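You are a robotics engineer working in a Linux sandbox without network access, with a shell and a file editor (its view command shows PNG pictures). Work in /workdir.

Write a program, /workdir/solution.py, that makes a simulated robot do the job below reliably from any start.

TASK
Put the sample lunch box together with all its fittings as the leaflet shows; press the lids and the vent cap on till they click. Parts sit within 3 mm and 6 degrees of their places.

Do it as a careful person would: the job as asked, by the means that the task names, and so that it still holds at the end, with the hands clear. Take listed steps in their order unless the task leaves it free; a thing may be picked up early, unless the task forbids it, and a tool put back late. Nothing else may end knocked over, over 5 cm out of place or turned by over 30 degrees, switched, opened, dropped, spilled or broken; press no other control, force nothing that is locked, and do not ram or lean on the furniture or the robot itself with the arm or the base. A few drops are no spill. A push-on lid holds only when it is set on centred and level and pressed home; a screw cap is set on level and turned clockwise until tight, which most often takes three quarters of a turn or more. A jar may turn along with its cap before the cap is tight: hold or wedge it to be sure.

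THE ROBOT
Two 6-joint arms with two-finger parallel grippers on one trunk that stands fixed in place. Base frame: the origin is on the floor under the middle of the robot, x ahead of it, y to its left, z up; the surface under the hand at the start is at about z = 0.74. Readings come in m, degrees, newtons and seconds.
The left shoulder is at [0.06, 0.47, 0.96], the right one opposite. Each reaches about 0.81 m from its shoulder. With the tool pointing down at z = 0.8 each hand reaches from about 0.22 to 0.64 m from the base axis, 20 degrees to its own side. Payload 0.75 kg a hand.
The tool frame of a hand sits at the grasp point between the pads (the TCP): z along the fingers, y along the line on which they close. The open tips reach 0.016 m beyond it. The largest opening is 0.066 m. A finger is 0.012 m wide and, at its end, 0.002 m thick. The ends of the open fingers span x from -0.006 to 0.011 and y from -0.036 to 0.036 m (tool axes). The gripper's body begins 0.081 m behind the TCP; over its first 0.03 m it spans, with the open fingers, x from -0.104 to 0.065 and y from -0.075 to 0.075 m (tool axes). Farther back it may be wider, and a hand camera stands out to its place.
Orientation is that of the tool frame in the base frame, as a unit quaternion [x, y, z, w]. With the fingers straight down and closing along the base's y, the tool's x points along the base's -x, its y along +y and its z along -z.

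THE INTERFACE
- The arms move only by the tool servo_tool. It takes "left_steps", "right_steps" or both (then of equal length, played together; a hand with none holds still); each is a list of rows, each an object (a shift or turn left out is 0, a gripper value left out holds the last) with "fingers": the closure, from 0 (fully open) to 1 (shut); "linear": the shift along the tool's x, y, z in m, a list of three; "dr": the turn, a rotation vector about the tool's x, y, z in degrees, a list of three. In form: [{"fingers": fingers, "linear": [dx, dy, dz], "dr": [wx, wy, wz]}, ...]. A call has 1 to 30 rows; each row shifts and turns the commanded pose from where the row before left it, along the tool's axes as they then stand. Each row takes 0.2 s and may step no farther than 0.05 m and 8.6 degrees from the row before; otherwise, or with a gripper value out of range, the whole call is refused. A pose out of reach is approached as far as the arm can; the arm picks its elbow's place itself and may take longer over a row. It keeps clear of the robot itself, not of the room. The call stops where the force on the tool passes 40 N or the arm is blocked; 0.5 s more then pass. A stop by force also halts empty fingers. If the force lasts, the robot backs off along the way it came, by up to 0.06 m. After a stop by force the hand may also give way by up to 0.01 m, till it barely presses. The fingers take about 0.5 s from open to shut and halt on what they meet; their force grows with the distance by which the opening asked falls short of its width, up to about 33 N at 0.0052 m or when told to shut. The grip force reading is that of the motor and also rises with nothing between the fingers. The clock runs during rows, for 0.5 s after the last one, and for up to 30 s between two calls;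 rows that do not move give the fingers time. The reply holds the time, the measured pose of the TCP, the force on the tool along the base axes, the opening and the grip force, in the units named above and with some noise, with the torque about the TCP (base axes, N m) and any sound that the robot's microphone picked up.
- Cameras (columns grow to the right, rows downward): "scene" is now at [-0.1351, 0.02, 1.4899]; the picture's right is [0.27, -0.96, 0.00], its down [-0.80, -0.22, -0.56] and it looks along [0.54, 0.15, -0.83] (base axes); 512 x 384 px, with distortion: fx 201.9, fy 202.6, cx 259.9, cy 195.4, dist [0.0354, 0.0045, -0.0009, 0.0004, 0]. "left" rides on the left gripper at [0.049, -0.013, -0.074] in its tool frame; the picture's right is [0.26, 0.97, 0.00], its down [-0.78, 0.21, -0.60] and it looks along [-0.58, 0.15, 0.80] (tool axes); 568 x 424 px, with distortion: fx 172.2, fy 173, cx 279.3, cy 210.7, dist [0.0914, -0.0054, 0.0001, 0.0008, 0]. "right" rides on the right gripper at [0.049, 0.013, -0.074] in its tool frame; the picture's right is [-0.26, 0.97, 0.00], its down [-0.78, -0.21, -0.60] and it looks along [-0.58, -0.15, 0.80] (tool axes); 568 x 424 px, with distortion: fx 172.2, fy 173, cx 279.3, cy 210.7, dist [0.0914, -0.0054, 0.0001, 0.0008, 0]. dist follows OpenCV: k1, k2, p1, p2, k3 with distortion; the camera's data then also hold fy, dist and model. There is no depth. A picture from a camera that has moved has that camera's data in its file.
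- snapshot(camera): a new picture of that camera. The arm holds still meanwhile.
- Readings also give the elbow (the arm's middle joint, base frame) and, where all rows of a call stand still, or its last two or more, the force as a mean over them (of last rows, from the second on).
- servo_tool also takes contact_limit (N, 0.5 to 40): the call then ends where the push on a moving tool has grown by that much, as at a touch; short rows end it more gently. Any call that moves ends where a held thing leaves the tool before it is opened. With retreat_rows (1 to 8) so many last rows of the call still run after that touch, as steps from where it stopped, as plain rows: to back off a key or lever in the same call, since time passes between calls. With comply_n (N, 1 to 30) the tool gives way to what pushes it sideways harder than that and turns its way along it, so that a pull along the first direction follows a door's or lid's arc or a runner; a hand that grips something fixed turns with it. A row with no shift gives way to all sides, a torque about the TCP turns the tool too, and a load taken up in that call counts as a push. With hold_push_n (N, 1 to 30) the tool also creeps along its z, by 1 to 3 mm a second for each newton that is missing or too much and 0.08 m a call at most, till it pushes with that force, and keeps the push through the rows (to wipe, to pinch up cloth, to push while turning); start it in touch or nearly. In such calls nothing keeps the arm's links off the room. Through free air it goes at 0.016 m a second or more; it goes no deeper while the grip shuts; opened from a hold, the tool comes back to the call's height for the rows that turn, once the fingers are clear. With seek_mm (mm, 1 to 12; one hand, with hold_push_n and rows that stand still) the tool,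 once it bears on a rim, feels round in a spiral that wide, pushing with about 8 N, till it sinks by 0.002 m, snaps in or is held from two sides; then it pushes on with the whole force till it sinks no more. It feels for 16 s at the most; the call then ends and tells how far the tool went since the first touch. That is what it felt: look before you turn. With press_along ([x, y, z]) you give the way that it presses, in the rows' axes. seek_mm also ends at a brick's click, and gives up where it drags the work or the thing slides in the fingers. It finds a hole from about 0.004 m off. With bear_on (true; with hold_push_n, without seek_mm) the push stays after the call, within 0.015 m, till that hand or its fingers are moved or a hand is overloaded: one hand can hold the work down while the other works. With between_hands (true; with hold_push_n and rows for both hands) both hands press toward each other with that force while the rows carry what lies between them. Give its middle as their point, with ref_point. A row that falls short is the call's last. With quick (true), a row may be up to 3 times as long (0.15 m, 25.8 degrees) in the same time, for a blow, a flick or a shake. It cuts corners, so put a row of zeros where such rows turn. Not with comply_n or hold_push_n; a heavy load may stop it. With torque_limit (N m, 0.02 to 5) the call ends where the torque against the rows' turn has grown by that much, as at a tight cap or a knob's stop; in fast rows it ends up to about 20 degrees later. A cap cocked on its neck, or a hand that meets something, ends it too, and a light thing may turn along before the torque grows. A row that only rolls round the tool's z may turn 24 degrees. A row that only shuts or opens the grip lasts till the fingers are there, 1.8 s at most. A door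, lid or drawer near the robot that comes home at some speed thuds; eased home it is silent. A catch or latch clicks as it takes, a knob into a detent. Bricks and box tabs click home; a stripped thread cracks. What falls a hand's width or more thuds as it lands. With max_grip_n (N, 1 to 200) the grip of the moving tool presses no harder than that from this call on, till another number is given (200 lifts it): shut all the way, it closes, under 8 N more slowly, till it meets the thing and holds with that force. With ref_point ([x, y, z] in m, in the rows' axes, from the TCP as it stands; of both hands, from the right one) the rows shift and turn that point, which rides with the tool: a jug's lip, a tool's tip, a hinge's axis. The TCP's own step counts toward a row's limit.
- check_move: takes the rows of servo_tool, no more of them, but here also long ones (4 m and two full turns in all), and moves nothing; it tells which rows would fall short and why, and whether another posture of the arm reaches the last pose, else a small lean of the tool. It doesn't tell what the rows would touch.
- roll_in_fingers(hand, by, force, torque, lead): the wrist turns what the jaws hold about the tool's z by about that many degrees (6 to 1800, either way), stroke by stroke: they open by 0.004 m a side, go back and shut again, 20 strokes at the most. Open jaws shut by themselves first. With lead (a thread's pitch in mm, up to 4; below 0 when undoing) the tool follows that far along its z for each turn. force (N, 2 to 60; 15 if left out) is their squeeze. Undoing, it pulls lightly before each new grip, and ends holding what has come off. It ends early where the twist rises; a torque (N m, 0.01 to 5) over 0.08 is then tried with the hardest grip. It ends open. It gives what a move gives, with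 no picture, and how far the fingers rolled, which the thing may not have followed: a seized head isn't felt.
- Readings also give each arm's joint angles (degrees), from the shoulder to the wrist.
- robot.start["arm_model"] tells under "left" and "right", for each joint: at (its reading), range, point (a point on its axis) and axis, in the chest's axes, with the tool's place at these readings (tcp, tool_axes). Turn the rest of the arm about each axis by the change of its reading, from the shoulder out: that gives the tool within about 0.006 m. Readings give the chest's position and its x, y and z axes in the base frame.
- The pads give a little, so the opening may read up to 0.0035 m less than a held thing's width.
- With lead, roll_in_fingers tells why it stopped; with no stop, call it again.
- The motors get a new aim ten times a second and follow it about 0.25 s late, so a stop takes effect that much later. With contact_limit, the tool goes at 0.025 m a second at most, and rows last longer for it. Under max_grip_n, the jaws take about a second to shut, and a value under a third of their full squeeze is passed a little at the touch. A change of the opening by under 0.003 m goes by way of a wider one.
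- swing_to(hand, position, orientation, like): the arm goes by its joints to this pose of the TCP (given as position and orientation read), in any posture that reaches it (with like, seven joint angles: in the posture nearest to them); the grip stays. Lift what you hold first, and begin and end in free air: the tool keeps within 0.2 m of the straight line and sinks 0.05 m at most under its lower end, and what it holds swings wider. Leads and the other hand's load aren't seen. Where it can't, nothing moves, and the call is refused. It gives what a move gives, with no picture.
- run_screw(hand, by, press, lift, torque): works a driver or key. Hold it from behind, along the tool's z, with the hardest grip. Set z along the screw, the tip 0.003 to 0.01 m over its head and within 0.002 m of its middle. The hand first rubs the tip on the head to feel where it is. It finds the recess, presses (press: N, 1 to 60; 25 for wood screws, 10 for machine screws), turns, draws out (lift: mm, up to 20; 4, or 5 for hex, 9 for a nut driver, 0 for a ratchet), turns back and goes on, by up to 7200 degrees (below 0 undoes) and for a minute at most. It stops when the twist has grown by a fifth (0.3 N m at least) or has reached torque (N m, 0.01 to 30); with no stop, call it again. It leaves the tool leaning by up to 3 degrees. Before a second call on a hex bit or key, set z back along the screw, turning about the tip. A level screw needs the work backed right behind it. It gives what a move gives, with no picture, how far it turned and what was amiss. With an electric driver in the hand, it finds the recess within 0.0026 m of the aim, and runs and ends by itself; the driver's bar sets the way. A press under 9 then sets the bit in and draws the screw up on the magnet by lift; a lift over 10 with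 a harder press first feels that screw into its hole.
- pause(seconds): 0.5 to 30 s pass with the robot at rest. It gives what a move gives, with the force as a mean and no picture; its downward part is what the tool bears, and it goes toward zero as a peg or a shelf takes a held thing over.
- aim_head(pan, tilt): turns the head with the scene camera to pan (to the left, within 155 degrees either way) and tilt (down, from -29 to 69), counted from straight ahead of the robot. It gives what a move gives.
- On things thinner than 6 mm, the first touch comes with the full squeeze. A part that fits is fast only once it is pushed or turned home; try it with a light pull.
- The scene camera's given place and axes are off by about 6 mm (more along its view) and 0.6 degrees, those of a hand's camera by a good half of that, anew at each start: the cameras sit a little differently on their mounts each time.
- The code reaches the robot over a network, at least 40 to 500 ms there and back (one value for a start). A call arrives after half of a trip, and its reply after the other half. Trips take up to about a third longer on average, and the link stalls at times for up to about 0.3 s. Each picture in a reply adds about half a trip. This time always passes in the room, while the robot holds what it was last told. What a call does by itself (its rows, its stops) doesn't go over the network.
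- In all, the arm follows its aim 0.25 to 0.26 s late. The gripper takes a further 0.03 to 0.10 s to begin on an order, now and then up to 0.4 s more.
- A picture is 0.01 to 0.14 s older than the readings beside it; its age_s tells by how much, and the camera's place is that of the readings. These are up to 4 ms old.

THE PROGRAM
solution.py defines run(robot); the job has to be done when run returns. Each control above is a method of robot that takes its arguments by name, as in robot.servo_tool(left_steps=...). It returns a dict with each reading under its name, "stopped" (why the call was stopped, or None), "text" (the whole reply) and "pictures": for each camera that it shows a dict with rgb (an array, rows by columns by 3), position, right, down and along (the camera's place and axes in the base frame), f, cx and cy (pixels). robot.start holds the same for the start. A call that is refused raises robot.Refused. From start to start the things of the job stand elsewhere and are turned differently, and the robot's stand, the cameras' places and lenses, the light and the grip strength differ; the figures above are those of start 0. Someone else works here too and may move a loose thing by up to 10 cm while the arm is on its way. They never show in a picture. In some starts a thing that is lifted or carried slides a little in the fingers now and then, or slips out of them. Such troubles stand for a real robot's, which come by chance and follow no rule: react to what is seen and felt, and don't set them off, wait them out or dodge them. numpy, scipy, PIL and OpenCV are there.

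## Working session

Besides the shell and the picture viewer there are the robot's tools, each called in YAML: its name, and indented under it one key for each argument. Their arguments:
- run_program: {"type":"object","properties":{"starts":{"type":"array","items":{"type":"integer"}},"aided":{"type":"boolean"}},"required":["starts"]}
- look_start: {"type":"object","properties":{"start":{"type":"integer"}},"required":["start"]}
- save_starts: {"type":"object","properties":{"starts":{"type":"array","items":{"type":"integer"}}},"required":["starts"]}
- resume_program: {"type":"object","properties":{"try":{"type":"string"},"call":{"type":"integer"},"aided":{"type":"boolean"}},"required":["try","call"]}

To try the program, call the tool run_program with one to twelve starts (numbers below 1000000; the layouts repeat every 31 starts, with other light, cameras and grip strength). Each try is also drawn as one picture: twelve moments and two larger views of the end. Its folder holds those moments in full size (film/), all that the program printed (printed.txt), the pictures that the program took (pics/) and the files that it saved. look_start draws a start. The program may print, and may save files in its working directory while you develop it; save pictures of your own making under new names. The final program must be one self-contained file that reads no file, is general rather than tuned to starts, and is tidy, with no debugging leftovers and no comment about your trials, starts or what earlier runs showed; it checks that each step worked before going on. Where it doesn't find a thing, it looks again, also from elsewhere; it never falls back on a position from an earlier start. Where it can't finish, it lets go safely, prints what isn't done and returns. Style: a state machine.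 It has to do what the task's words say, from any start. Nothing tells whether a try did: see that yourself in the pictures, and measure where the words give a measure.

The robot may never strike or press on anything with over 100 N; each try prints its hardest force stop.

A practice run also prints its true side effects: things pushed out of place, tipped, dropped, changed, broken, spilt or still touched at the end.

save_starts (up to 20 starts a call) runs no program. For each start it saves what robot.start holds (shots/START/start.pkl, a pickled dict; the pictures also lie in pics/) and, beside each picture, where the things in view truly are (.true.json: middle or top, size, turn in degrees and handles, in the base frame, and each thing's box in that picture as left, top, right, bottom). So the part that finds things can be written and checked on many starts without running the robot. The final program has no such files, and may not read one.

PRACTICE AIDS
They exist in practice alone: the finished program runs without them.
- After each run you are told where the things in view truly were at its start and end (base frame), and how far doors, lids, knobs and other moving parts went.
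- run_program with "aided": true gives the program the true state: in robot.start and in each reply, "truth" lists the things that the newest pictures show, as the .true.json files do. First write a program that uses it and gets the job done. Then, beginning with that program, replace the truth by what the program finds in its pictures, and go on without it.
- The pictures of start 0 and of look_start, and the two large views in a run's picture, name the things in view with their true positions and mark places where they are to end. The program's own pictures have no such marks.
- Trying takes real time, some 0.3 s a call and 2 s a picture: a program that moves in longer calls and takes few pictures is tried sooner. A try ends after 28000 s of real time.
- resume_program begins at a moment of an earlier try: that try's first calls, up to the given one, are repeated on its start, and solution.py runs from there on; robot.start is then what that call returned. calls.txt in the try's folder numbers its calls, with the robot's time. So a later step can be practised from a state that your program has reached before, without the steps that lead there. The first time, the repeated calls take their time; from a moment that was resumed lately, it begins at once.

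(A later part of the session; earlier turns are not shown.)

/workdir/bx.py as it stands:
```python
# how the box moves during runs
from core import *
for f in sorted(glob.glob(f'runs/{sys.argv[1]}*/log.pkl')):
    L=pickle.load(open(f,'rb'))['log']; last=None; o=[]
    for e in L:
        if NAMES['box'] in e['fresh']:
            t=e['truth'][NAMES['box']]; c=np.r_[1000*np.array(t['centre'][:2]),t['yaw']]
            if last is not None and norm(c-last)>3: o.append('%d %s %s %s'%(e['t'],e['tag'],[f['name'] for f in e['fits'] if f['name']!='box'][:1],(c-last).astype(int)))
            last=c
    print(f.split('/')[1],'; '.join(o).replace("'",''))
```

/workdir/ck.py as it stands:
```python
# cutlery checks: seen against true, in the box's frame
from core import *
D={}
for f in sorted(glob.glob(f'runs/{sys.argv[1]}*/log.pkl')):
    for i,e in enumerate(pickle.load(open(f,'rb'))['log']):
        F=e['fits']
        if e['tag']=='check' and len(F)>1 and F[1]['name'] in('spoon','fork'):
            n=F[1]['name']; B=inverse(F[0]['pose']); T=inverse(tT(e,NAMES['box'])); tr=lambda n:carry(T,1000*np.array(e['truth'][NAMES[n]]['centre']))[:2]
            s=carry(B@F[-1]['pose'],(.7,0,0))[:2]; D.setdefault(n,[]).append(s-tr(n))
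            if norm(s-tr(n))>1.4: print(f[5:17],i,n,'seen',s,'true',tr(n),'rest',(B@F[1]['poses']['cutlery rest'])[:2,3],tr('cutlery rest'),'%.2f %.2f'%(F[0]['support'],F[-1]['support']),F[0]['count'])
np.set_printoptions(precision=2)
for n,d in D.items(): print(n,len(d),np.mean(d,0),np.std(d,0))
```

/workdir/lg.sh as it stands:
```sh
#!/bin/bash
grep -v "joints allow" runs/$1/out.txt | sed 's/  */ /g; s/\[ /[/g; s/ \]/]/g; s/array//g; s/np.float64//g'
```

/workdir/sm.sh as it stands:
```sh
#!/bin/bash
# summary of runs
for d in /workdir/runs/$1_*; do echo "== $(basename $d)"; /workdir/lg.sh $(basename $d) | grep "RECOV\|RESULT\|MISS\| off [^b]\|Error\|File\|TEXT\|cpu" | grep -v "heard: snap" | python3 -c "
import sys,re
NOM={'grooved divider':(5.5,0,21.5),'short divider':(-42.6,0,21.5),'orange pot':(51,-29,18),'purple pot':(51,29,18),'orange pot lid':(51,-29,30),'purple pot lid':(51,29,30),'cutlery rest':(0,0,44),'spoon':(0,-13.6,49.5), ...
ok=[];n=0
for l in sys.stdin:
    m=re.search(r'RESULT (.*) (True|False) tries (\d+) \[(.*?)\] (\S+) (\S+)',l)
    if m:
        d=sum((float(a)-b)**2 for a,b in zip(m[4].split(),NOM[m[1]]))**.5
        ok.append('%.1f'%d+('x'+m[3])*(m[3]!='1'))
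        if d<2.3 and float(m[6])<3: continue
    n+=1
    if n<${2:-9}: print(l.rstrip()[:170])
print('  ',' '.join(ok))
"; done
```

run_program:
  starts: [111,112,113,115,117,119,120,121,122,97,102,107]
  aided: true

```text
start 111: the program ran to its end; ended at 1329 s after 610 calls; force stops 0; side effects: none; picture: runs/029_start111/film.png
truly, at the start (base frame, m): sample lunch box middle [0.53, 0.16, 0.771], turned -90.0 degrees; grooved divider middle [0.563, 0.454, 0.744], turned 35.0 degrees; short divider middle [0.361, 0.365, 0.762], turned -85.0 degrees; orange sauce pot middle [0.54, -0.074, 0.754], turned 45.0 degrees; purple sauce pot middle [0.452, -0.085, 0.754], turned -133.0 degrees; cutlery rest middle [0.569, 0.357, 0.744], turned -180.0 degrees; thick spoon middle [0.356, 0.175, 0.746], turned -98.0 degrees; thick fork middle [0.43, 0.176, 0.746], turned -90.0 degrees; orange pot lid middle [0.492, 0.017, 0.746], turned 64.0 degrees; purple pot lid middle [0.618, -0.06, 0.746], turned -66.0 degrees; lunch box lid middle [0.682, 0.205, 0.757], turned -91.0 degrees; vent cap middle [0.417, 0.025, 0.748], turned -2.0 degrees; two numeral middle [0.435, -0.167, 0.78], turned -90.0 degrees; seven numeral middle [0.435, -0.223, 0.78], turned -90.0 degrees; divider holder middle [0.383, 0.367, 0.748], turned -85.0 degrees; yuan sign middle [0.515, -0.167, 0.78], turned -90.0 degrees
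truly, at the end (base frame, m): sample lunch box middle [0.533, 0.161, 0.771], turned -89.0 degrees; grooved divider middle [0.533, 0.155, 0.761], turned 1.0 degrees; orange sauce pot middle [0.505, 0.11, 0.758], turned -13.0 degrees; cutlery rest middle [0.533, 0.161, 0.783], turned 92.0 degrees; thick spoon middle [0.52, 0.162, 0.789], turned -88.0 degrees; thick fork middle [0.547, 0.162, 0.789], turned -88.0 degrees; orange pot lid middle [0.505, 0.11, 0.77], turned 170.0 degrees; purple pot lid middle [0.562, 0.111, 0.77], turned -15.0 degrees; lunch box lid middle [0.533, 0.161, 0.813], turned -89.0 degrees; vent cap middle [0.533, 0.161, 0.83], turned -30.0 degrees; numeral rail middle [0.4, -0.41, 0.758], turned -90.0 degrees; divider holder middle [0.383, 0.368, 0.748], turned -85.0 degrees; price stand base middle [0.525, -0.41, 0.751], turned -90.0 degrees; seven numeral middle [0.435, -0.223, 0.78], turned -90.0 degrees; nine numeral middle [0.515, -0.223, 0.78], turned -90.0 degrees; yellow pane middle [0.582, 0.705, 0.811], turned -90.0 degrees
The lunch box is put together.

start 112: the program ran to its end; ended at 1169 s after 651 calls; force stops 0; side effects: none; picture: runs/029_start112/film.png
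truly, at the start (base frame, m): sample lunch box middle [0.48, 0.16, 0.771], turned -90.0 degrees; grooved divider middle [0.393, 0.354, 0.762], turned 103.0 degrees; short divider middle [0.353, 0.344, 0.762], turned -77.0 degrees; orange sauce pot middle [0.456, 0.029, 0.754], turned 157.0 degrees; purple sauce pot middle [0.37, -0.042, 0.754], turned -15.0 degrees; cutlery rest middle [0.504, 0.38, 0.744], turned -109.0 degrees; thick spoon middle [0.334, 0.18, 0.746], turned -91.0 degrees; thick fork middle [0.387, 0.181, 0.746], turned -93.0 degrees; orange pot lid middle [0.62, -0.112, 0.746], turned -57.0 degrees; purple pot lid middle [0.544, -0.011, 0.746], turned -174.0 degrees; lunch box lid middle [0.62, 0.16, 0.757], turned -90.0 degrees; vent cap middle [0.32, 0.076, 0.748], turned -137.0 degrees; two numeral middle [0.385, -0.167, 0.78], turned -90.0 degrees; yuan sign middle [0.465, -0.167, 0.78], turned -90.0 degrees; seven numeral middle [0.385, -0.223, 0.78], turned -90.0 degrees; nine numeral middle [0.465, -0.223, 0.78], turned -90.0 degrees
truly, at the end (base frame, m): sample lunch box middle [0.492, 0.149, 0.771], turned -90.0 degrees; grooved divider middle [0.492, 0.144, 0.761], turned 0.0 degrees; cutlery rest middle [0.492, 0.15, 0.783], turned 91.0 degrees; thick spoon middle [0.482, 0.149, 0.789], turned -90.0 degrees; thick fork middle [0.507, 0.15, 0.789], turned -90.0 degrees; orange pot lid middle [0.464, 0.099, 0.77], turned 75.0 degrees; purple pot lid middle [0.522, 0.099, 0.77], turned 52.0 degrees; lunch box lid middle [0.492, 0.149, 0.813], turned -90.0 degrees; vent cap middle [0.492, 0.149, 0.83], turned 132.0 degrees; numeral rail middle [0.35, -0.41, 0.758], turned -90.0 degrees; divider holder middle [0.371, 0.35, 0.748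], turned -77.0 degrees; price stand base middle [0.475, -0.41, 0.751], turned -90.0 degrees; seven numeral middle [0.385, -0.223, 0.78], turned -90.0 degrees; yellow pane middle [0.532, 0.705, 0.811], turned -90.0 degrees; nine numeral middle [0.465, -0.223, 0.78], turned -90.0 degrees; two numeral middle [0.385, -0.167, 0.78], turned -90.0 degrees
The lunch box is put together.

start 113: the program ran to its end; ended at 801 s after 460 calls; force stops 0; side effects: none; picture: runs/029_start113/film.png
truly, at the start (base frame, m): sample lunch box middle [0.468, 0.041, 0.771], turned -87.0 degrees; grooved divider middle [0.449, 0.29, 0.744], turned 116.0 degrees; short divider middle [0.313, 0.263, 0.762], turned -87.0 degrees; orange sauce pot middle [0.671, -0.188, 0.754], turned 66.0 degrees; purple sauce pot middle [0.421, -0.19, 0.754], turned 48.0 degrees; cutlery rest middle [0.596, 0.284, 0.744], turned -37.0 degrees; thick spoon middle [0.301, 0.019, 0.746], turned -114.0 degrees; thick fork middle [0.373, 0.06, 0.746], turned -90.0 degrees; orange pot lid middle [0.456, -0.11, 0.746], turned 57.0 degrees; purple pot lid middle [0.31, -0.199, 0.746], turned 23.0 degrees; lunch box lid middle [0.631, 0.082, 0.757], turned -95.0 degrees; vent cap middle [0.621, -0.128, 0.748], turned -31.0 degrees; two numeral middle [0.385, -0.267, 0.78], turned -90.0 degrees; seven numeral middle [0.385, -0.323, 0.78], turned -90.0 degrees; yuan sign middle [0.465, -0.267, 0.78], turned -90.0 degrees; nine numeral middle [0.465, -0.323, 0.78], turned -90.0 degrees
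truly, at the end (base frame, m): sample lunch box middle [0.47, 0.035, 0.771], turned -86.0 degrees; grooved divider middle [0.47, 0.029, 0.761], turned 4.0 degrees; orange sauce pot middle [0.444, -0.018, 0.758], turned 170.0 degrees; cutlery rest middle [0.469, 0.035, 0.783], turned -86.0 degrees; thick spoon middle [0.456, 0.035, 0.789], turned -86.0 degrees; thick fork middle [0.484, 0.035, 0.789], turned -86.0 degrees; orange pot lid middle [0.444, -0.018, 0.77], turned 17.0 degrees; purple pot lid middle [0.502, -0.014, 0.77], turned 156.0 degrees; lunch box lid middle [0.47, 0.035, 0.813], turned -86.0 degrees; vent cap middle [0.47, 0.035, 0.83], turned -18.0 degrees; numeral rail middle [0.35, -0.51, 0.758], turned -90.0 degrees; seven numeral middle [0.385, -0.323, 0.78], turned -90.0 degrees; price stand base middle [0.475, -0.51, 0.751], turned -90.0 degrees; nine numeral middle [0.465, -0.323, 0.78], turned -90.0 degrees; yellow pane middle [0.531, 0.605, 0.811], turned -90.0 degrees; two numeral middle [0.385, -0.267, 0.78], turned -90.0 degrees
The lunch box is put together.

start 115: the program ran to its end; ended at 833 s after 453 calls; force stops 0; side effects: none; picture: runs/029_start115/film.png
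truly, at the start (base frame, m): sample lunch box middle [0.47, 0.051, 0.771], turned -92.0 degrees; grooved divider middle [0.297, 0.266, 0.757], turned 103.0 degrees; short divider middle [0.338, 0.25, 0.762], turned -90.0 degrees; orange sauce pot middle [0.473, -0.105, 0.754], turned -13.0 degrees; purple sauce pot middle [0.369, -0.182, 0.754], turned 67.0 degrees; cutlery rest middle [0.523, 0.332, 0.744], turned -31.0 degrees; thick spoon middle [0.301, 0.025, 0.746], turned -96.0 degrees; thick fork middle [0.376, 0.07, 0.746], turned -90.0 degrees; orange pot lid middle [0.605, -0.139, 0.746], turned -94.0 degrees; purple pot lid middle [0.302, -0.158, 0.746], turned -5.0 degrees; lunch box lid middle [0.62, 0.06, 0.757], turned -90.0 degrees; vent cap middle [0.308, -0.098, 0.748], turned -65.0 degrees; two numeral middle [0.385, -0.267, 0.78], turned -90.0 degrees; seven numeral middle [0.385, -0.323, 0.78], turned -90.0 degrees; yuan sign middle [0.465, -0.267, 0.78], turned -90.0 degrees; nine numeral middle [0.465, -0.323, 0.78], turned -90.0 degrees
truly, at the end (base frame, m): sample lunch box middle [0.467, 0.11, 0.771], turned -91.0 degrees; grooved divider middle [0.467, 0.104, 0.761], turned -1.0 degrees; purple sauce pot middle [0.494, 0.058, 0.758], turned 60.0 degrees; cutlery rest middle [0.467, 0.11, 0.783], turned -91.0 degrees; thick spoon middle [0.453, 0.112, 0.789], turned -91.0 degrees; thick fork middle [0.48, 0.111, 0.789], turned -91.0 degrees; orange pot lid middle [0.437, 0.06, 0.77], turned 17.0 degrees; purple pot lid middle [0.494, 0.058, 0.77], turned 56.0 degrees; lunch box lid middle [0.467, 0.11, 0.813], turned -91.0 degrees; vent cap middle [0.467, 0.11, 0.83], turned -105.0 degrees; numeral rail middle [0.35, -0.51,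 0.758], turned -90.0 degrees; seven numeral middle [0.385, -0.323, 0.78], turned -90.0 degrees; price stand base middle [0.475, -0.51, 0.751], turned -90.0 degrees; nine numeral middle [0.465, -0.323, 0.78], turned -90.0 degrees; yellow pane middle [0.531, 0.605, 0.811], turned -90.0 degrees; two numeral middle [0.385, -0.267, 0.78], turned -90.0 degrees
The lunch box is put together.

start 117: the program ran to its end; ended at 1013 s after 610 calls; force stops 0; side effects: none; picture: runs/029_start117/film.png
truly, at the start (base frame, m): sample lunch box middle [0.51, 0.083, 0.771], turned -96.0 degrees; grooved divider middle [0.329, 0.264, 0.744], turned 91.0 degrees; short divider middle [0.393, 0.271, 0.762], turned -90.0 degrees; orange sauce pot middle [0.599, -0.145, 0.754], turned -119.0 degrees; purple sauce pot middle [0.508, -0.088, 0.754], turned -42.0 degrees; cutlery rest middle [0.637, 0.322, 0.744], turned 69.0 degrees; thick spoon middle [0.4, 0.109, 0.746], turned -89.0 degrees; thick fork middle [0.381, -0.176, 0.746], turned -93.0 degrees; orange pot lid middle [0.444, -0.173, 0.746], turned -105.0 degrees; purple pot lid middle [0.685, -0.155, 0.746], turned -147.0 degrees; lunch box lid middle [0.67, 0.06, 0.757], turned -90.0 degrees; vent cap middle [0.454, -0.058, 0.748], turned -8.0 degrees; divider holder middle [0.415, 0.271, 0.748], turned -90.0 degrees; two numeral middle [0.435, -0.267, 0.78], turned -90.0 degrees; seven numeral middle [0.435, -0.323, 0.78], turned -90.0 degrees; yuan sign middle [0.515, -0.267, 0.78], turned -90.0 degrees
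truly, at the end (base frame, m): sample lunch box middle [0.51, 0.078, 0.771], turned -95.0 degrees; grooved divider middle [0.509, 0.073, 0.761], turned -5.0 degrees; orange sauce pot middle [0.477, 0.03, 0.758], turned -39.0 degrees; cutlery rest middle [0.509, 0.078, 0.783], turned -95.0 degrees; thick spoon middle [0.497, 0.08, 0.789], turned -94.0 degrees; thick fork middle [0.522, 0.077, 0.789], turned -94.0 degrees; orange pot lid middle [0.477, 0.03, 0.77], turned -108.0 degrees; purple pot lid middle [0.534, 0.025, 0.77], turned -10.0 degrees; lunch box lid middle [0.51, 0.078, 0.813], turned -94.0 degrees; vent cap middle [0.51, 0.078, 0.83], turned -42.0 degrees; numeral rail middle [0.4, -0.51, 0.758], turned -90.0 degrees; seven numeral middle [0.435, -0.323, 0.78], turned -90.0 degrees; two numeral middle [0.435, -0.267, 0.78], turned -90.0 degrees; nine numeral middle [0.515, -0.323, 0.78], turned -90.0 degrees; price stand base middle [0.525, -0.51, 0.751], turned -90.0 degrees; divider holder middle [0.414, 0.272, 0.748], turned -90.0 degrees
The lunch box is put together.

start 119: the program ran to its end; ended at 755 s after 405 calls; force stops 0; side effects: none; picture: runs/029_start119/film.png
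truly, at the start (base frame, m): sample lunch box middle [0.415, 0.01, 0.771], turned -91.0 degrees; grooved divider middle [0.424, 0.23, 0.757], turned 72.0 degrees; short divider middle [0.273, 0.214, 0.762], turned -98.0 degrees; orange sauce pot middle [0.347, -0.216, 0.754], turned -137.0 degrees; purple sauce pot middle [0.505, -0.202, 0.754], turned 18.0 degrees; cutlery rest middle [0.564, 0.245, 0.744], turned 33.0 degrees; thick spoon middle [0.523, 0.138, 0.746], turned -4.0 degrees; thick fork middle [0.303, 0.001, 0.746], turned -91.0 degrees; orange pot lid middle [0.383, -0.132, 0.746], turned 105.0 degrees; purple pot lid middle [0.504, -0.142, 0.746], turned 177.0 degrees; lunch box lid middle [0.57, 0.01, 0.757], turned -90.0 degrees; vent cap middle [0.288, -0.172, 0.748], turned -7.0 degrees; divider holder middle [0.294, 0.21, 0.748], turned -98.0 degrees; two numeral middle [0.335, -0.317, 0.78], turned -90.0 degrees; yuan sign middle [0.415, -0.317, 0.78], turned -90.0 degrees; seven numeral middle [0.335, -0.373, 0.78], turned -90.0 degrees
truly, at the end (base frame, m): sample lunch box middle [0.412, 0.005, 0.771], turned -90.0 degrees; grooved divider middle [0.412, -0.001, 0.761], turned 0.0 degrees; orange sauce pot middle [0.383, -0.047, 0.758], turned -117.0 degrees; cutlery rest middle [0.412, 0.005, 0.783], turned -90.0 degrees; thick spoon middle [0.398, 0.005, 0.789], turned -90.0 degrees; thick fork middle [0.425, 0.006, 0.789], turned -90.0 degrees; orange pot lid middle [0.383, -0.047, 0.77], turned 33.0 degrees; purple pot lid middle [0.441, -0.046, 0.77], turned 87.0 degrees; lunch box lid middle [0.412, 0.005, 0.813], turned -91.0 degrees; vent cap middle [0.412, 0.005, 0.83], turned -99.0 degrees; seven numeral middle [0.335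, -0.373, 0.78], turned -90.0 degrees; yellow pane middle [0.482, 0.555, 0.811], turned -90.0 degrees; nine numeral middle [0.415, -0.373, 0.78], turned -90.0 degrees; numeral rail middle [0.3, -0.56, 0.758], turned -90.0 degrees; two numeral middle [0.335, -0.317, 0.78], turned -90.0 degrees; yellow pane middle [0.523, 0.555, 0.811], turned -90.0 degrees
The lunch box is put together.

start 120: the program ran to its end; ended at 804 s after 412 calls; force stops 0; side effects: none; picture: runs/029_start120/film.png
truly, at the start (base frame, m): sample lunch box middle [0.464, 0.05, 0.771], turned -90.0 degrees; grooved divider middle [0.482, 0.283, 0.744], turned -85.0 degrees; short divider middle [0.331, 0.267, 0.762], turned -96.0 degrees; orange sauce pot middle [0.28, -0.152, 0.754], turned -89.0 degrees; purple sauce pot middle [0.343, -0.081, 0.754], turned 166.0 degrees; cutlery rest middle [0.614, 0.299, 0.744], turned 128.0 degrees; thick spoon middle [0.309, 0.101, 0.746], turned -89.0 degrees; thick fork middle [0.366, 0.07, 0.746], turned -93.0 degrees; orange pot lid middle [0.429, -0.136, 0.746], turned -4.0 degrees; purple pot lid middle [0.531, -0.154, 0.746], turned 164.0 degrees; lunch box lid middle [0.621, 0.078, 0.757], turned -95.0 degrees; vent cap middle [0.521, -0.094, 0.748], turned 49.0 degrees; divider holder middle [0.353, 0.264, 0.748], turned -96.0 degrees; two numeral middle [0.385, -0.267, 0.78], turned -90.0 degrees; seven numeral middle [0.385, -0.323, 0.78], turned -90.0 degrees; yuan sign middle [0.465, -0.267, 0.78], turned -90.0 degrees
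truly, at the end (base frame, m): sample lunch box middle [0.459, 0.043, 0.771], turned -90.0 degrees; grooved divider middle [0.459, 0.037, 0.761], turned 0.0 degrees; orange sauce pot middle [0.43, -0.008, 0.758], turned -99.0 degrees; cutlery rest middle [0.459, 0.043, 0.783], turned 90.0 degrees; thick spoon middle [0.445, 0.042, 0.789], turned -89.0 degrees; thick fork middle [0.473, 0.043, 0.789], turned -90.0 degrees; orange pot lid middle [0.43, -0.008, 0.77], turned 78.0 degrees; purple pot lid middle [0.488, -0.008, 0.77], turned 162.0 degrees; lunch box lid middle [0.459, 0.043, 0.813], turned -90.0 degrees; vent cap middle [0.459, 0.043, 0.83], turned 30.0 degrees; numeral rail middle [0.35, -0.51, 0.758], turned -90.0 degrees; seven numeral middle [0.385, -0.323, 0.78], turned -90.0 degrees; price stand base middle [0.475, -0.51, 0.751], turned -90.0 degrees; nine numeral middle [0.465, -0.323, 0.78], turned -90.0 degrees; yellow pane middle [0.532, 0.605, 0.811], turned -90.0 degrees; two numeral middle [0.385, -0.267, 0.78], turned -90.0 degrees
The lunch box is put together.

start 121: the program ran to its end; ended at 818 s after 471 calls; force stops 0; side effects: none; picture: runs/029_start121/film.png
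truly, at the start (base frame, m): sample lunch box middle [0.48, 0.01, 0.771], turned -90.0 degrees; grooved divider middle [0.426, 0.286, 0.744], turned -37.0 degrees; short divider middle [0.321, 0.186, 0.762], turned -89.0 degrees; orange sauce pot middle [0.37, -0.186, 0.754], turned 0.0 degrees; purple sauce pot middle [0.492, -0.198, 0.754], turned 157.0 degrees; cutlery rest middle [0.608, 0.214, 0.744], turned 31.0 degrees; thick spoon middle [0.309, -0.014, 0.746], turned -89.0 degrees; thick fork middle [0.377, 0.025, 0.746], turned -80.0 degrees; orange pot lid middle [0.295, -0.155, 0.746], turned 130.0 degrees; purple pot lid middle [0.583, -0.177, 0.746], turned -29.0 degrees; lunch box lid middle [0.62, 0.01, 0.757], turned -90.0 degrees; vent cap middle [0.469, -0.138, 0.748], turned 172.0 degrees; two numeral middle [0.385, -0.317, 0.78], turned -90.0 degrees; yuan sign middle [0.465, -0.317, 0.78], turned -90.0 degrees; nine numeral middle [0.465, -0.373, 0.78], turned -90.0 degrees; seven numeral middle [0.385, -0.373, 0.78], turned -90.0 degrees
truly, at the end (base frame, m): sample lunch box middle [0.488, 0.013, 0.771], turned -88.0 degrees; grooved divider middle [0.488, 0.008, 0.761], turned 2.0 degrees; orange sauce pot middle [0.461, -0.038, 0.758], turned 5.0 degrees; cutlery rest middle [0.489, 0.012, 0.783], turned -88.0 degrees; thick spoon middle [0.477, 0.012, 0.789], turned -88.0 degrees; thick fork middle [0.502, 0.013, 0.789], turned -88.0 degrees; orange pot lid middle [0.461, -0.038, 0.77], turned 3.0 degrees; purple pot lid middle [0.519, -0.037, 0.77], turned -87.0 degrees; lunch box lid middle [0.488, 0.013, 0.813], turned -88.0 degrees; vent cap middle [0.488, 0.013, 0.83], turned 163.0 degrees; seven numeral middle [0.385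, -0.373, 0.78], turned -90.0 degrees; numeral rail middle [0.35, -0.56, 0.758], turned -90.0 degrees; nine numeral middle [0.465, -0.373, 0.78], turned -90.0 degrees; two numeral middle [0.385, -0.317, 0.78], turned -90.0 degrees; yellow pane middle [0.532, 0.555, 0.811], turned -90.0 degrees; lantern roof middle [0.405, 0.61, 0.775], turned -90.0 degrees
The lunch box is put together.

start 122: the program ran to its end; ended at 863 s after 525 calls; force stops 0; side effects: none; picture: runs/029_start122/film.png
truly, at the start (base frame, m): sample lunch box middle [0.48, 0.06, 0.771], turned -90.0 degrees; grooved divider middle [0.275, 0.259, 0.744], turned 95.0 degrees; short divider middle [0.347, 0.257, 0.762], turned -91.0 degrees; orange sauce pot middle [0.32, -0.146, 0.754], turned -167.0 degrees; purple sauce pot middle [0.572, -0.152, 0.754], turned 6.0 degrees; cutlery rest middle [0.551, 0.277, 0.744], turned -140.0 degrees; thick spoon middle [0.311, 0.017, 0.746], turned -104.0 degrees; thick fork middle [0.377, 0.072, 0.746], turned -89.0 degrees; orange pot lid middle [0.532, -0.082, 0.746], turned -72.0 degrees; purple pot lid middle [0.392, -0.105, 0.746], turned -124.0 degrees; lunch box lid middle [0.62, 0.06, 0.757], turned -90.0 degrees; vent cap middle [0.629, -0.099, 0.748], turned 175.0 degrees; divider holder middle [0.369, 0.257, 0.748], turned -91.0 degrees; two numeral middle [0.385, -0.267, 0.78], turned -90.0 degrees; seven numeral middle [0.385, -0.323, 0.78], turned -90.0 degrees; yuan sign middle [0.465, -0.267, 0.78], turned -90.0 degrees
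truly, at the end (base frame, m): sample lunch box middle [0.483, 0.059, 0.771], turned -91.0 degrees; grooved divider middle [0.483, 0.054, 0.761], turned -1.0 degrees; orange sauce pot middle [0.454, 0.009, 0.758], turned 125.0 degrees; cutlery rest middle [0.484, 0.06, 0.783], turned 89.0 degrees; thick spoon middle [0.471, 0.061, 0.789], turned -91.0 degrees; thick fork middle [0.497, 0.061, 0.789], turned -91.0 degrees; orange pot lid middle [0.454, 0.009, 0.77], turned -123.0 degrees; purple pot lid middle [0.512, 0.008, 0.77], turned -107.0 degrees; lunch box lid middle [0.483, 0.059, 0.813], turned -90.0 degrees; vent cap middle [0.483, 0.059, 0.83], turned -176.0 degrees; numeral rail middle [0.35, -0.51, 0.758], turned -90.0 degrees; seven numeral middle [0.385, -0.323, 0.78], turned -90.0 degrees; price stand base middle [0.475, -0.51, 0.751], turned -90.0 degrees; nine numeral middle [0.465, -0.323, 0.78], turned -90.0 degrees; yellow pane middle [0.532, 0.605, 0.811], turned -90.0 degrees; two numeral middle [0.385, -0.267, 0.78], turned -90.0 degrees
The lunch box is put together.

start 97: the program ran to its end; ended at 808 s after 270 calls; force stops 0; side effects: none; picture: runs/029_start97/film.png
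truly, at the start (base frame, m): sample lunch box middle [0.521, 0.064, 0.771], turned -95.0 degrees; grooved divider middle [0.368, 0.283, 0.748], turned -89.0 degrees; short divider middle [0.434, 0.252, 0.762], turned -61.0 degrees; orange sauce pot middle [0.418, -0.079, 0.754], turned -70.0 degrees; purple sauce pot middle [0.348, -0.076, 0.754], turned -2.0 degrees; cutlery rest middle [0.637, 0.321, 0.744], turned -64.0 degrees; thick spoon middle [0.363, 0.071, 0.746], turned -81.0 degrees; thick fork middle [0.417, 0.038, 0.746], turned -93.0 degrees; orange pot lid middle [0.598, -0.124, 0.746], turned -133.0 degrees; purple pot lid middle [0.419, -0.193, 0.746], turned 80.0 degrees; lunch box lid middle [0.67, 0.06, 0.757], turned -90.0 degrees; vent cap middle [0.485, -0.086, 0.748], turned 18.0 degrees; two numeral middle [0.435, -0.267, 0.78], turned -90.0 degrees; divider holder middle [0.453, 0.263, 0.748], turned -61.0 degrees; seven numeral middle [0.435, -0.323, 0.78], turned -90.0 degrees; yuan sign middle [0.515, -0.267, 0.78], turned -90.0 degrees
truly, at the end (base frame, m): sample lunch box middle [0.501, 0.041, 0.771], turned -94.0 degrees; grooved divider middle [0.368, 0.283, 0.748], turned -89.0 degrees; short divider middle [0.434, 0.252, 0.762], turned -61.0 degrees; orange sauce pot middle [0.418, -0.079, 0.754], turned -70.0 degrees; purple sauce pot middle [0.348, -0.076, 0.754], turned -2.0 degrees; cutlery rest middle [0.637, 0.321, 0.744], turned -64.0 degrees; thick spoon middle [0.363, 0.071, 0.746], turned -81.0 degrees; thick fork middle [0.417, 0.038, 0.746], turned -93.0 degrees; orange pot lid middle [0.598, -0.124, 0.746], turned -133.0 degrees; purple pot lid middle [0.419, -0.193, 0.746], turned 80.0 degrees; lunch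 box lid middle [0.67, 0.06, 0.757], turned -90.0 degrees; vent cap middle [0.485, -0.086, 0.748], turned 18.0 degrees; numeral rail middle [0.4, -0.51, 0.758], turned -90.0 degrees; seven numeral middle [0.435, -0.323, 0.78], turned -90.0 degrees; two numeral middle [0.435, -0.267, 0.78], turned -90.0 degrees; price stand base middle [0.525, -0.51, 0.751], turned -90.0 degrees
Not fitted: grooved divider, short divider, orange pot, purple pot, orange pot lid, purple pot lid, cutlery rest, spoon, fork, box lid, vent cap, as the grooved divider is out of reach.

start 102: the program ran to its end; ended at 1271 s after 639 calls; force stops 0; side effects: none; picture: runs/029_start102/film.png
truly, at the start (base frame, m): sample lunch box middle [0.463, 0.067, 0.771], turned -101.0 degrees; grooved divider middle [0.283, 0.111, 0.744], turned 87.0 degrees; short divider middle [0.355, 0.27, 0.762], turned -90.0 degrees; orange sauce pot middle [0.525, -0.081, 0.754], turned 92.0 degrees; purple sauce pot middle [0.301, -0.119, 0.754], turned 89.0 degrees; cutlery rest middle [0.558, 0.281, 0.744], turned 158.0 degrees; thick spoon middle [0.355, 0.019, 0.746], turned -89.0 degrees; thick fork middle [0.297, 0.362, 0.746], turned 93.0 degrees; orange pot lid middle [0.434, -0.078, 0.746], turned 171.0 degrees; purple pot lid middle [0.618, -0.116, 0.746], turned 105.0 degrees; lunch box lid middle [0.62, 0.06, 0.757], turned -90.0 degrees; vent cap middle [0.455, -0.169, 0.748], turned -124.0 degrees; divider holder middle [0.377, 0.271, 0.748], turned -90.0 degrees; two numeral middle [0.385, -0.267, 0.78], turned -90.0 degrees; seven numeral middle [0.385, -0.323, 0.78], turned -90.0 degrees; yuan sign middle [0.465, -0.267, 0.78], turned -90.0 degrees
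truly, at the end (base frame, m): sample lunch box middle [0.466, 0.063, 0.771], turned -101.0 degrees; grooved divider middle [0.465, 0.058, 0.761], turned -11.0 degrees; cutlery rest middle [0.466, 0.063, 0.783], turned 79.0 degrees; thick spoon middle [0.451, 0.065, 0.789], turned -100.0 degrees; thick fork middle [0.478, 0.061, 0.789], turned -101.0 degrees; orange pot lid middle [0.428, 0.019, 0.77], turned 172.0 degrees; purple pot lid middle [0.485, 0.007, 0.77], turned 137.0 degrees; lunch box lid middle [0.466, 0.063, 0.813], turned -101.0 degrees; vent cap middle [0.466, 0.063, 0.83], turned -35.0 degrees; numeral rail middle [0.35, -0.51, 0.758], turned -90.0 degrees; seven numeral middle [0.385, -0.323, 0.78], turned -90.0 degrees; price stand base middle [0.475, -0.51, 0.751], turned -90.0 degrees; nine numeral middle [0.465, -0.323, 0.78], turned -90.0 degrees; yellow pane middle [0.532, 0.605, 0.811], turned -90.0 degrees; two numeral middle [0.385, -0.267, 0.78], turned -90.0 degrees; lantern roof middle [0.405, 0.66, 0.775], turned -90.0 degrees
The lunch box is put together.

start 107: the program ran to its end; ended at 994 s after 496 calls; force stops 0; side effects: none; picture: runs/029_start107/film.png
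truly, at the start (base frame, m): sample lunch box middle [0.48, 0.01, 0.771], turned -90.0 degrees; grooved divider middle [0.64, 0.242, 0.744], turned -120.0 degrees; short divider middle [0.322, 0.192, 0.762], turned -97.0 degrees; orange sauce pot middle [0.49, -0.212, 0.754], turned 146.0 degrees; purple sauce pot middle [0.318, -0.219, 0.754], turned -18.0 degrees; cutlery rest middle [0.501, 0.28, 0.744], turned -65.0 degrees; thick spoon middle [0.316, 0.028, 0.746], turned -84.0 degrees; thick fork middle [0.374, 0.02, 0.746], turned -79.0 degrees; orange pot lid middle [0.569, -0.176, 0.746], turned -173.0 degrees; purple pot lid middle [0.402, -0.164, 0.746], turned -97.0 degrees; lunch box lid middle [0.62, 0.01, 0.757], turned -90.0 degrees; vent cap middle [0.409, -0.252, 0.748], turned 44.0 degrees; two numeral middle [0.385, -0.317, 0.78], turned -90.0 degrees; yuan sign middle [0.465, -0.317, 0.78], turned -90.0 degrees; seven numeral middle [0.385, -0.373, 0.78], turned -90.0 degrees; nine numeral middle [0.465, -0.373, 0.78], turned -90.0 degrees
truly, at the end (base frame, m): sample lunch box middle [0.479, 0.014, 0.771], turned -87.0 degrees; grooved divider middle [0.48, 0.008, 0.761], turned 3.0 degrees; orange sauce pot middle [0.453, -0.038, 0.758], turned -29.0 degrees; cutlery rest middle [0.479, 0.013, 0.783], turned -87.0 degrees; thick spoon middle [0.465, 0.011, 0.789], turned -87.0 degrees; thick fork middle [0.493, 0.013, 0.789], turned -88.0 degrees; orange pot lid middle [0.453, -0.038, 0.77], turned 161.0 degrees; purple pot lid middle [0.511, -0.035, 0.77], turned 73.0 degrees; lunch box lid middle [0.479, 0.014, 0.813], turned -87.0 degrees; vent cap middle [0.479, 0.014, 0.83], turned -140.0 degrees; seven numeral middle [0.385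, -0.373, 0.78], turned -90.0 degrees; numeral rail middle [0.35, -0.56, 0.758], turned -90.0 degrees; nine numeral middle [0.465, -0.373, 0.78], turned -90.0 degrees; two numeral middle [0.385, -0.317, 0.78], turned -90.0 degrees; yellow pane middle [0.532, 0.555, 0.811], turned -90.0 degrees; lantern roof middle [0.405, 0.61, 0.775], turned -90.0 degrees
The lunch box is put together.
```

```bash
cd /workdir && ./sm.sh 029 8 2>&1 | cut -c1-220 | head -150; python3 bx.py 029; python3 ck.py 029
```

```text
== 029_start102
643 RECOVER !! the orange pot lid doesn't go into its place
922 RECOVER !! the spoon is not where it was
1270 cpu 166.72
   0.6 0.9x2 0.5 0.4 0.6x5 0.4 1.0 0.9 1.0 2.3 1.5 0.4 1.0
== 029_start107
940 RECOVER !! the fingers don't get down to the vent cap
994 cpu 172.02
   0.7 0.8x3 1.0 1.5 0.5 0.2x9 1.4 1.7 1.6 0.4 1.0
== 029_start111
137 RECOVER !! the box is not where it was
359 RECOVER !! the grooved divider is out of reach
792 RECOVER !! the orange pot lid can't be set down as it is held
1328 cpu 213.75
   0.7 1.5x2 0.0 1.0x4 0.5x2 1.0 1.4 2.3 2.0 1.6 0.4 1.0
== 029_start112
616 RECOVER !! the purple pot lid doesn't go into its place
714 RECOVER !! the cutlery rest is not where it was
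877 TEXT stopped in row 8 (left hand): the held thing left the tool; the commanded pose is now the measured one
877 RECOVER !! the left arm was halted
976 RECOVER !! the fork is not where it was
1047 RESULT fork False tries 1 [2.3 15. 49.] 1.00 180 [43. 56.]
1072 RESULT fork True tries 1 [-0.7 15. 49.] 0.00 180 [43. 56.]
   0.7 0.6 1.0 0.0 0.5x7 0.5x2 1.0 1.7 1.1 2.7 1.6 0.4x3 1.0
== 029_start113
638 RECOVER !! the fork is not where it was
801 cpu 147.61
   0.8 0.8 0.5 0.7 1.1x4 1.0 1.4x2 2.1 1.2 0.4 1.0
== 029_start115
97 RECOVER !! the box is not where it was
832 cpu 152.87
   1.1 0.8 0.8 1.2 0.8 1.0 1.4 1.7 1.6 0.4 1.0
== 029_start117
271 RECOVER !! the hands can't meet at the grooved divider
1013 cpu 189.33
   0.9 0.9 0.7 0.8 0.4x11 0.8 1.4 1.1 1.7 1.7 0.4 1.0
== 029_start119
754 cpu 113.58
   0.7 0.8 1.2 1.0 1.4 1.7x2 1.4x3 1.2 2.1 0.4 1.0
== 029_start120
804 cpu 115.84
   0.7 0.7 0.5 1.0 0.5 0.5 1.7 2.0 1.1 0.4 1.0
== 029_start121
818 cpu 133.70
   0.7 1.8 1.4 1.0 1.0x4 0.5x8 1.0 0.8 0.9 0.4 1.0x3
== 029_start122
125 off vent cap [-8.3 -7.1 -0.1] -174.90
626 RESULT spoon False tries 1 [2. -12. 49.] 0.00 0 [43. 56.]
687 RESULT fork False tries 1 [-3. 15. 49.] 0.00 0 [43. 56.]
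863 cpu 143.02
   0.7 0.8 0.0 1.0x5 1.0x8 0.0 1.4 2.6 1.3 3.3 2.1 0.4 1.0
== 029_start97
125 RECOVER !! the box is not where it was
307 RECOVER !! the grooved divider is out of reach
364 RECOVER !! the grooved divider is out of reach
412 RECOVER !! the grooved divider is out of reach
464 RECOVER !! the grooved divider is out of reach
518 RECOVER !! the grooved divider is out of reach
574 RECOVER !! the grooved divider is out of reach
   
029_start102 390 check [orange pot] [-3 -2  1]
029_start107 
029_start111 693 check [orange pot] [-3  3  0]; 755 check [purple pot] [ 3 -1  0]; 927 check [orange pot lid] [-3 -3  1]
029_start112 
029_start113 482 check [orange pot lid] [-1 -4  1]
029_start115 79 calibrate [] [ 2 57  0]; 440 check [orange pot] [-3  2  0]; 480 check [purple pot] [ 3 -1  0]
029_start117 661 lower [orange pot lid] [ 3 -2  0]
029_start119 415 check [orange pot lid] [ 0 -4  1]; 468 check [purple pot lid] [ 0 -3 -1]
029_start120 390 check [orange pot] [-1 -3  0]
029_start121 437 check [orange pot lid] [-1 -5  0]
029_start122 
029_start97 107 calibrate [] [-20 -23   1]
029_start111 121 spoon seen [ -0.8 -13.9] true [ -2.2 -14. ] rest [-0.2 -0.2] [-1.  0.] 0.93 0.70 258
029_start113 81 spoon seen [ -0.9 -12.9] true [ -2.  -13.9] rest [-0.3 -0.2] [-1.   0.1] 0.80 0.63 305
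029_start113 91 fork seen [-0.6 13.7] true [ 1. 14.] rest [-0.3 -0.2] [-1.   0.1] 0.87 0.58 296
029_start122 98 fork seen [-0.8 13.2] true [-2. 14.] rest [-0.3 -0.1] [-1.  1.] 0.87 0.68 275
spoon 14 [0.6  0.42] [0.61 0.37]
fork 16 [ 0.41 -0.01] [0.66 0.54]
```

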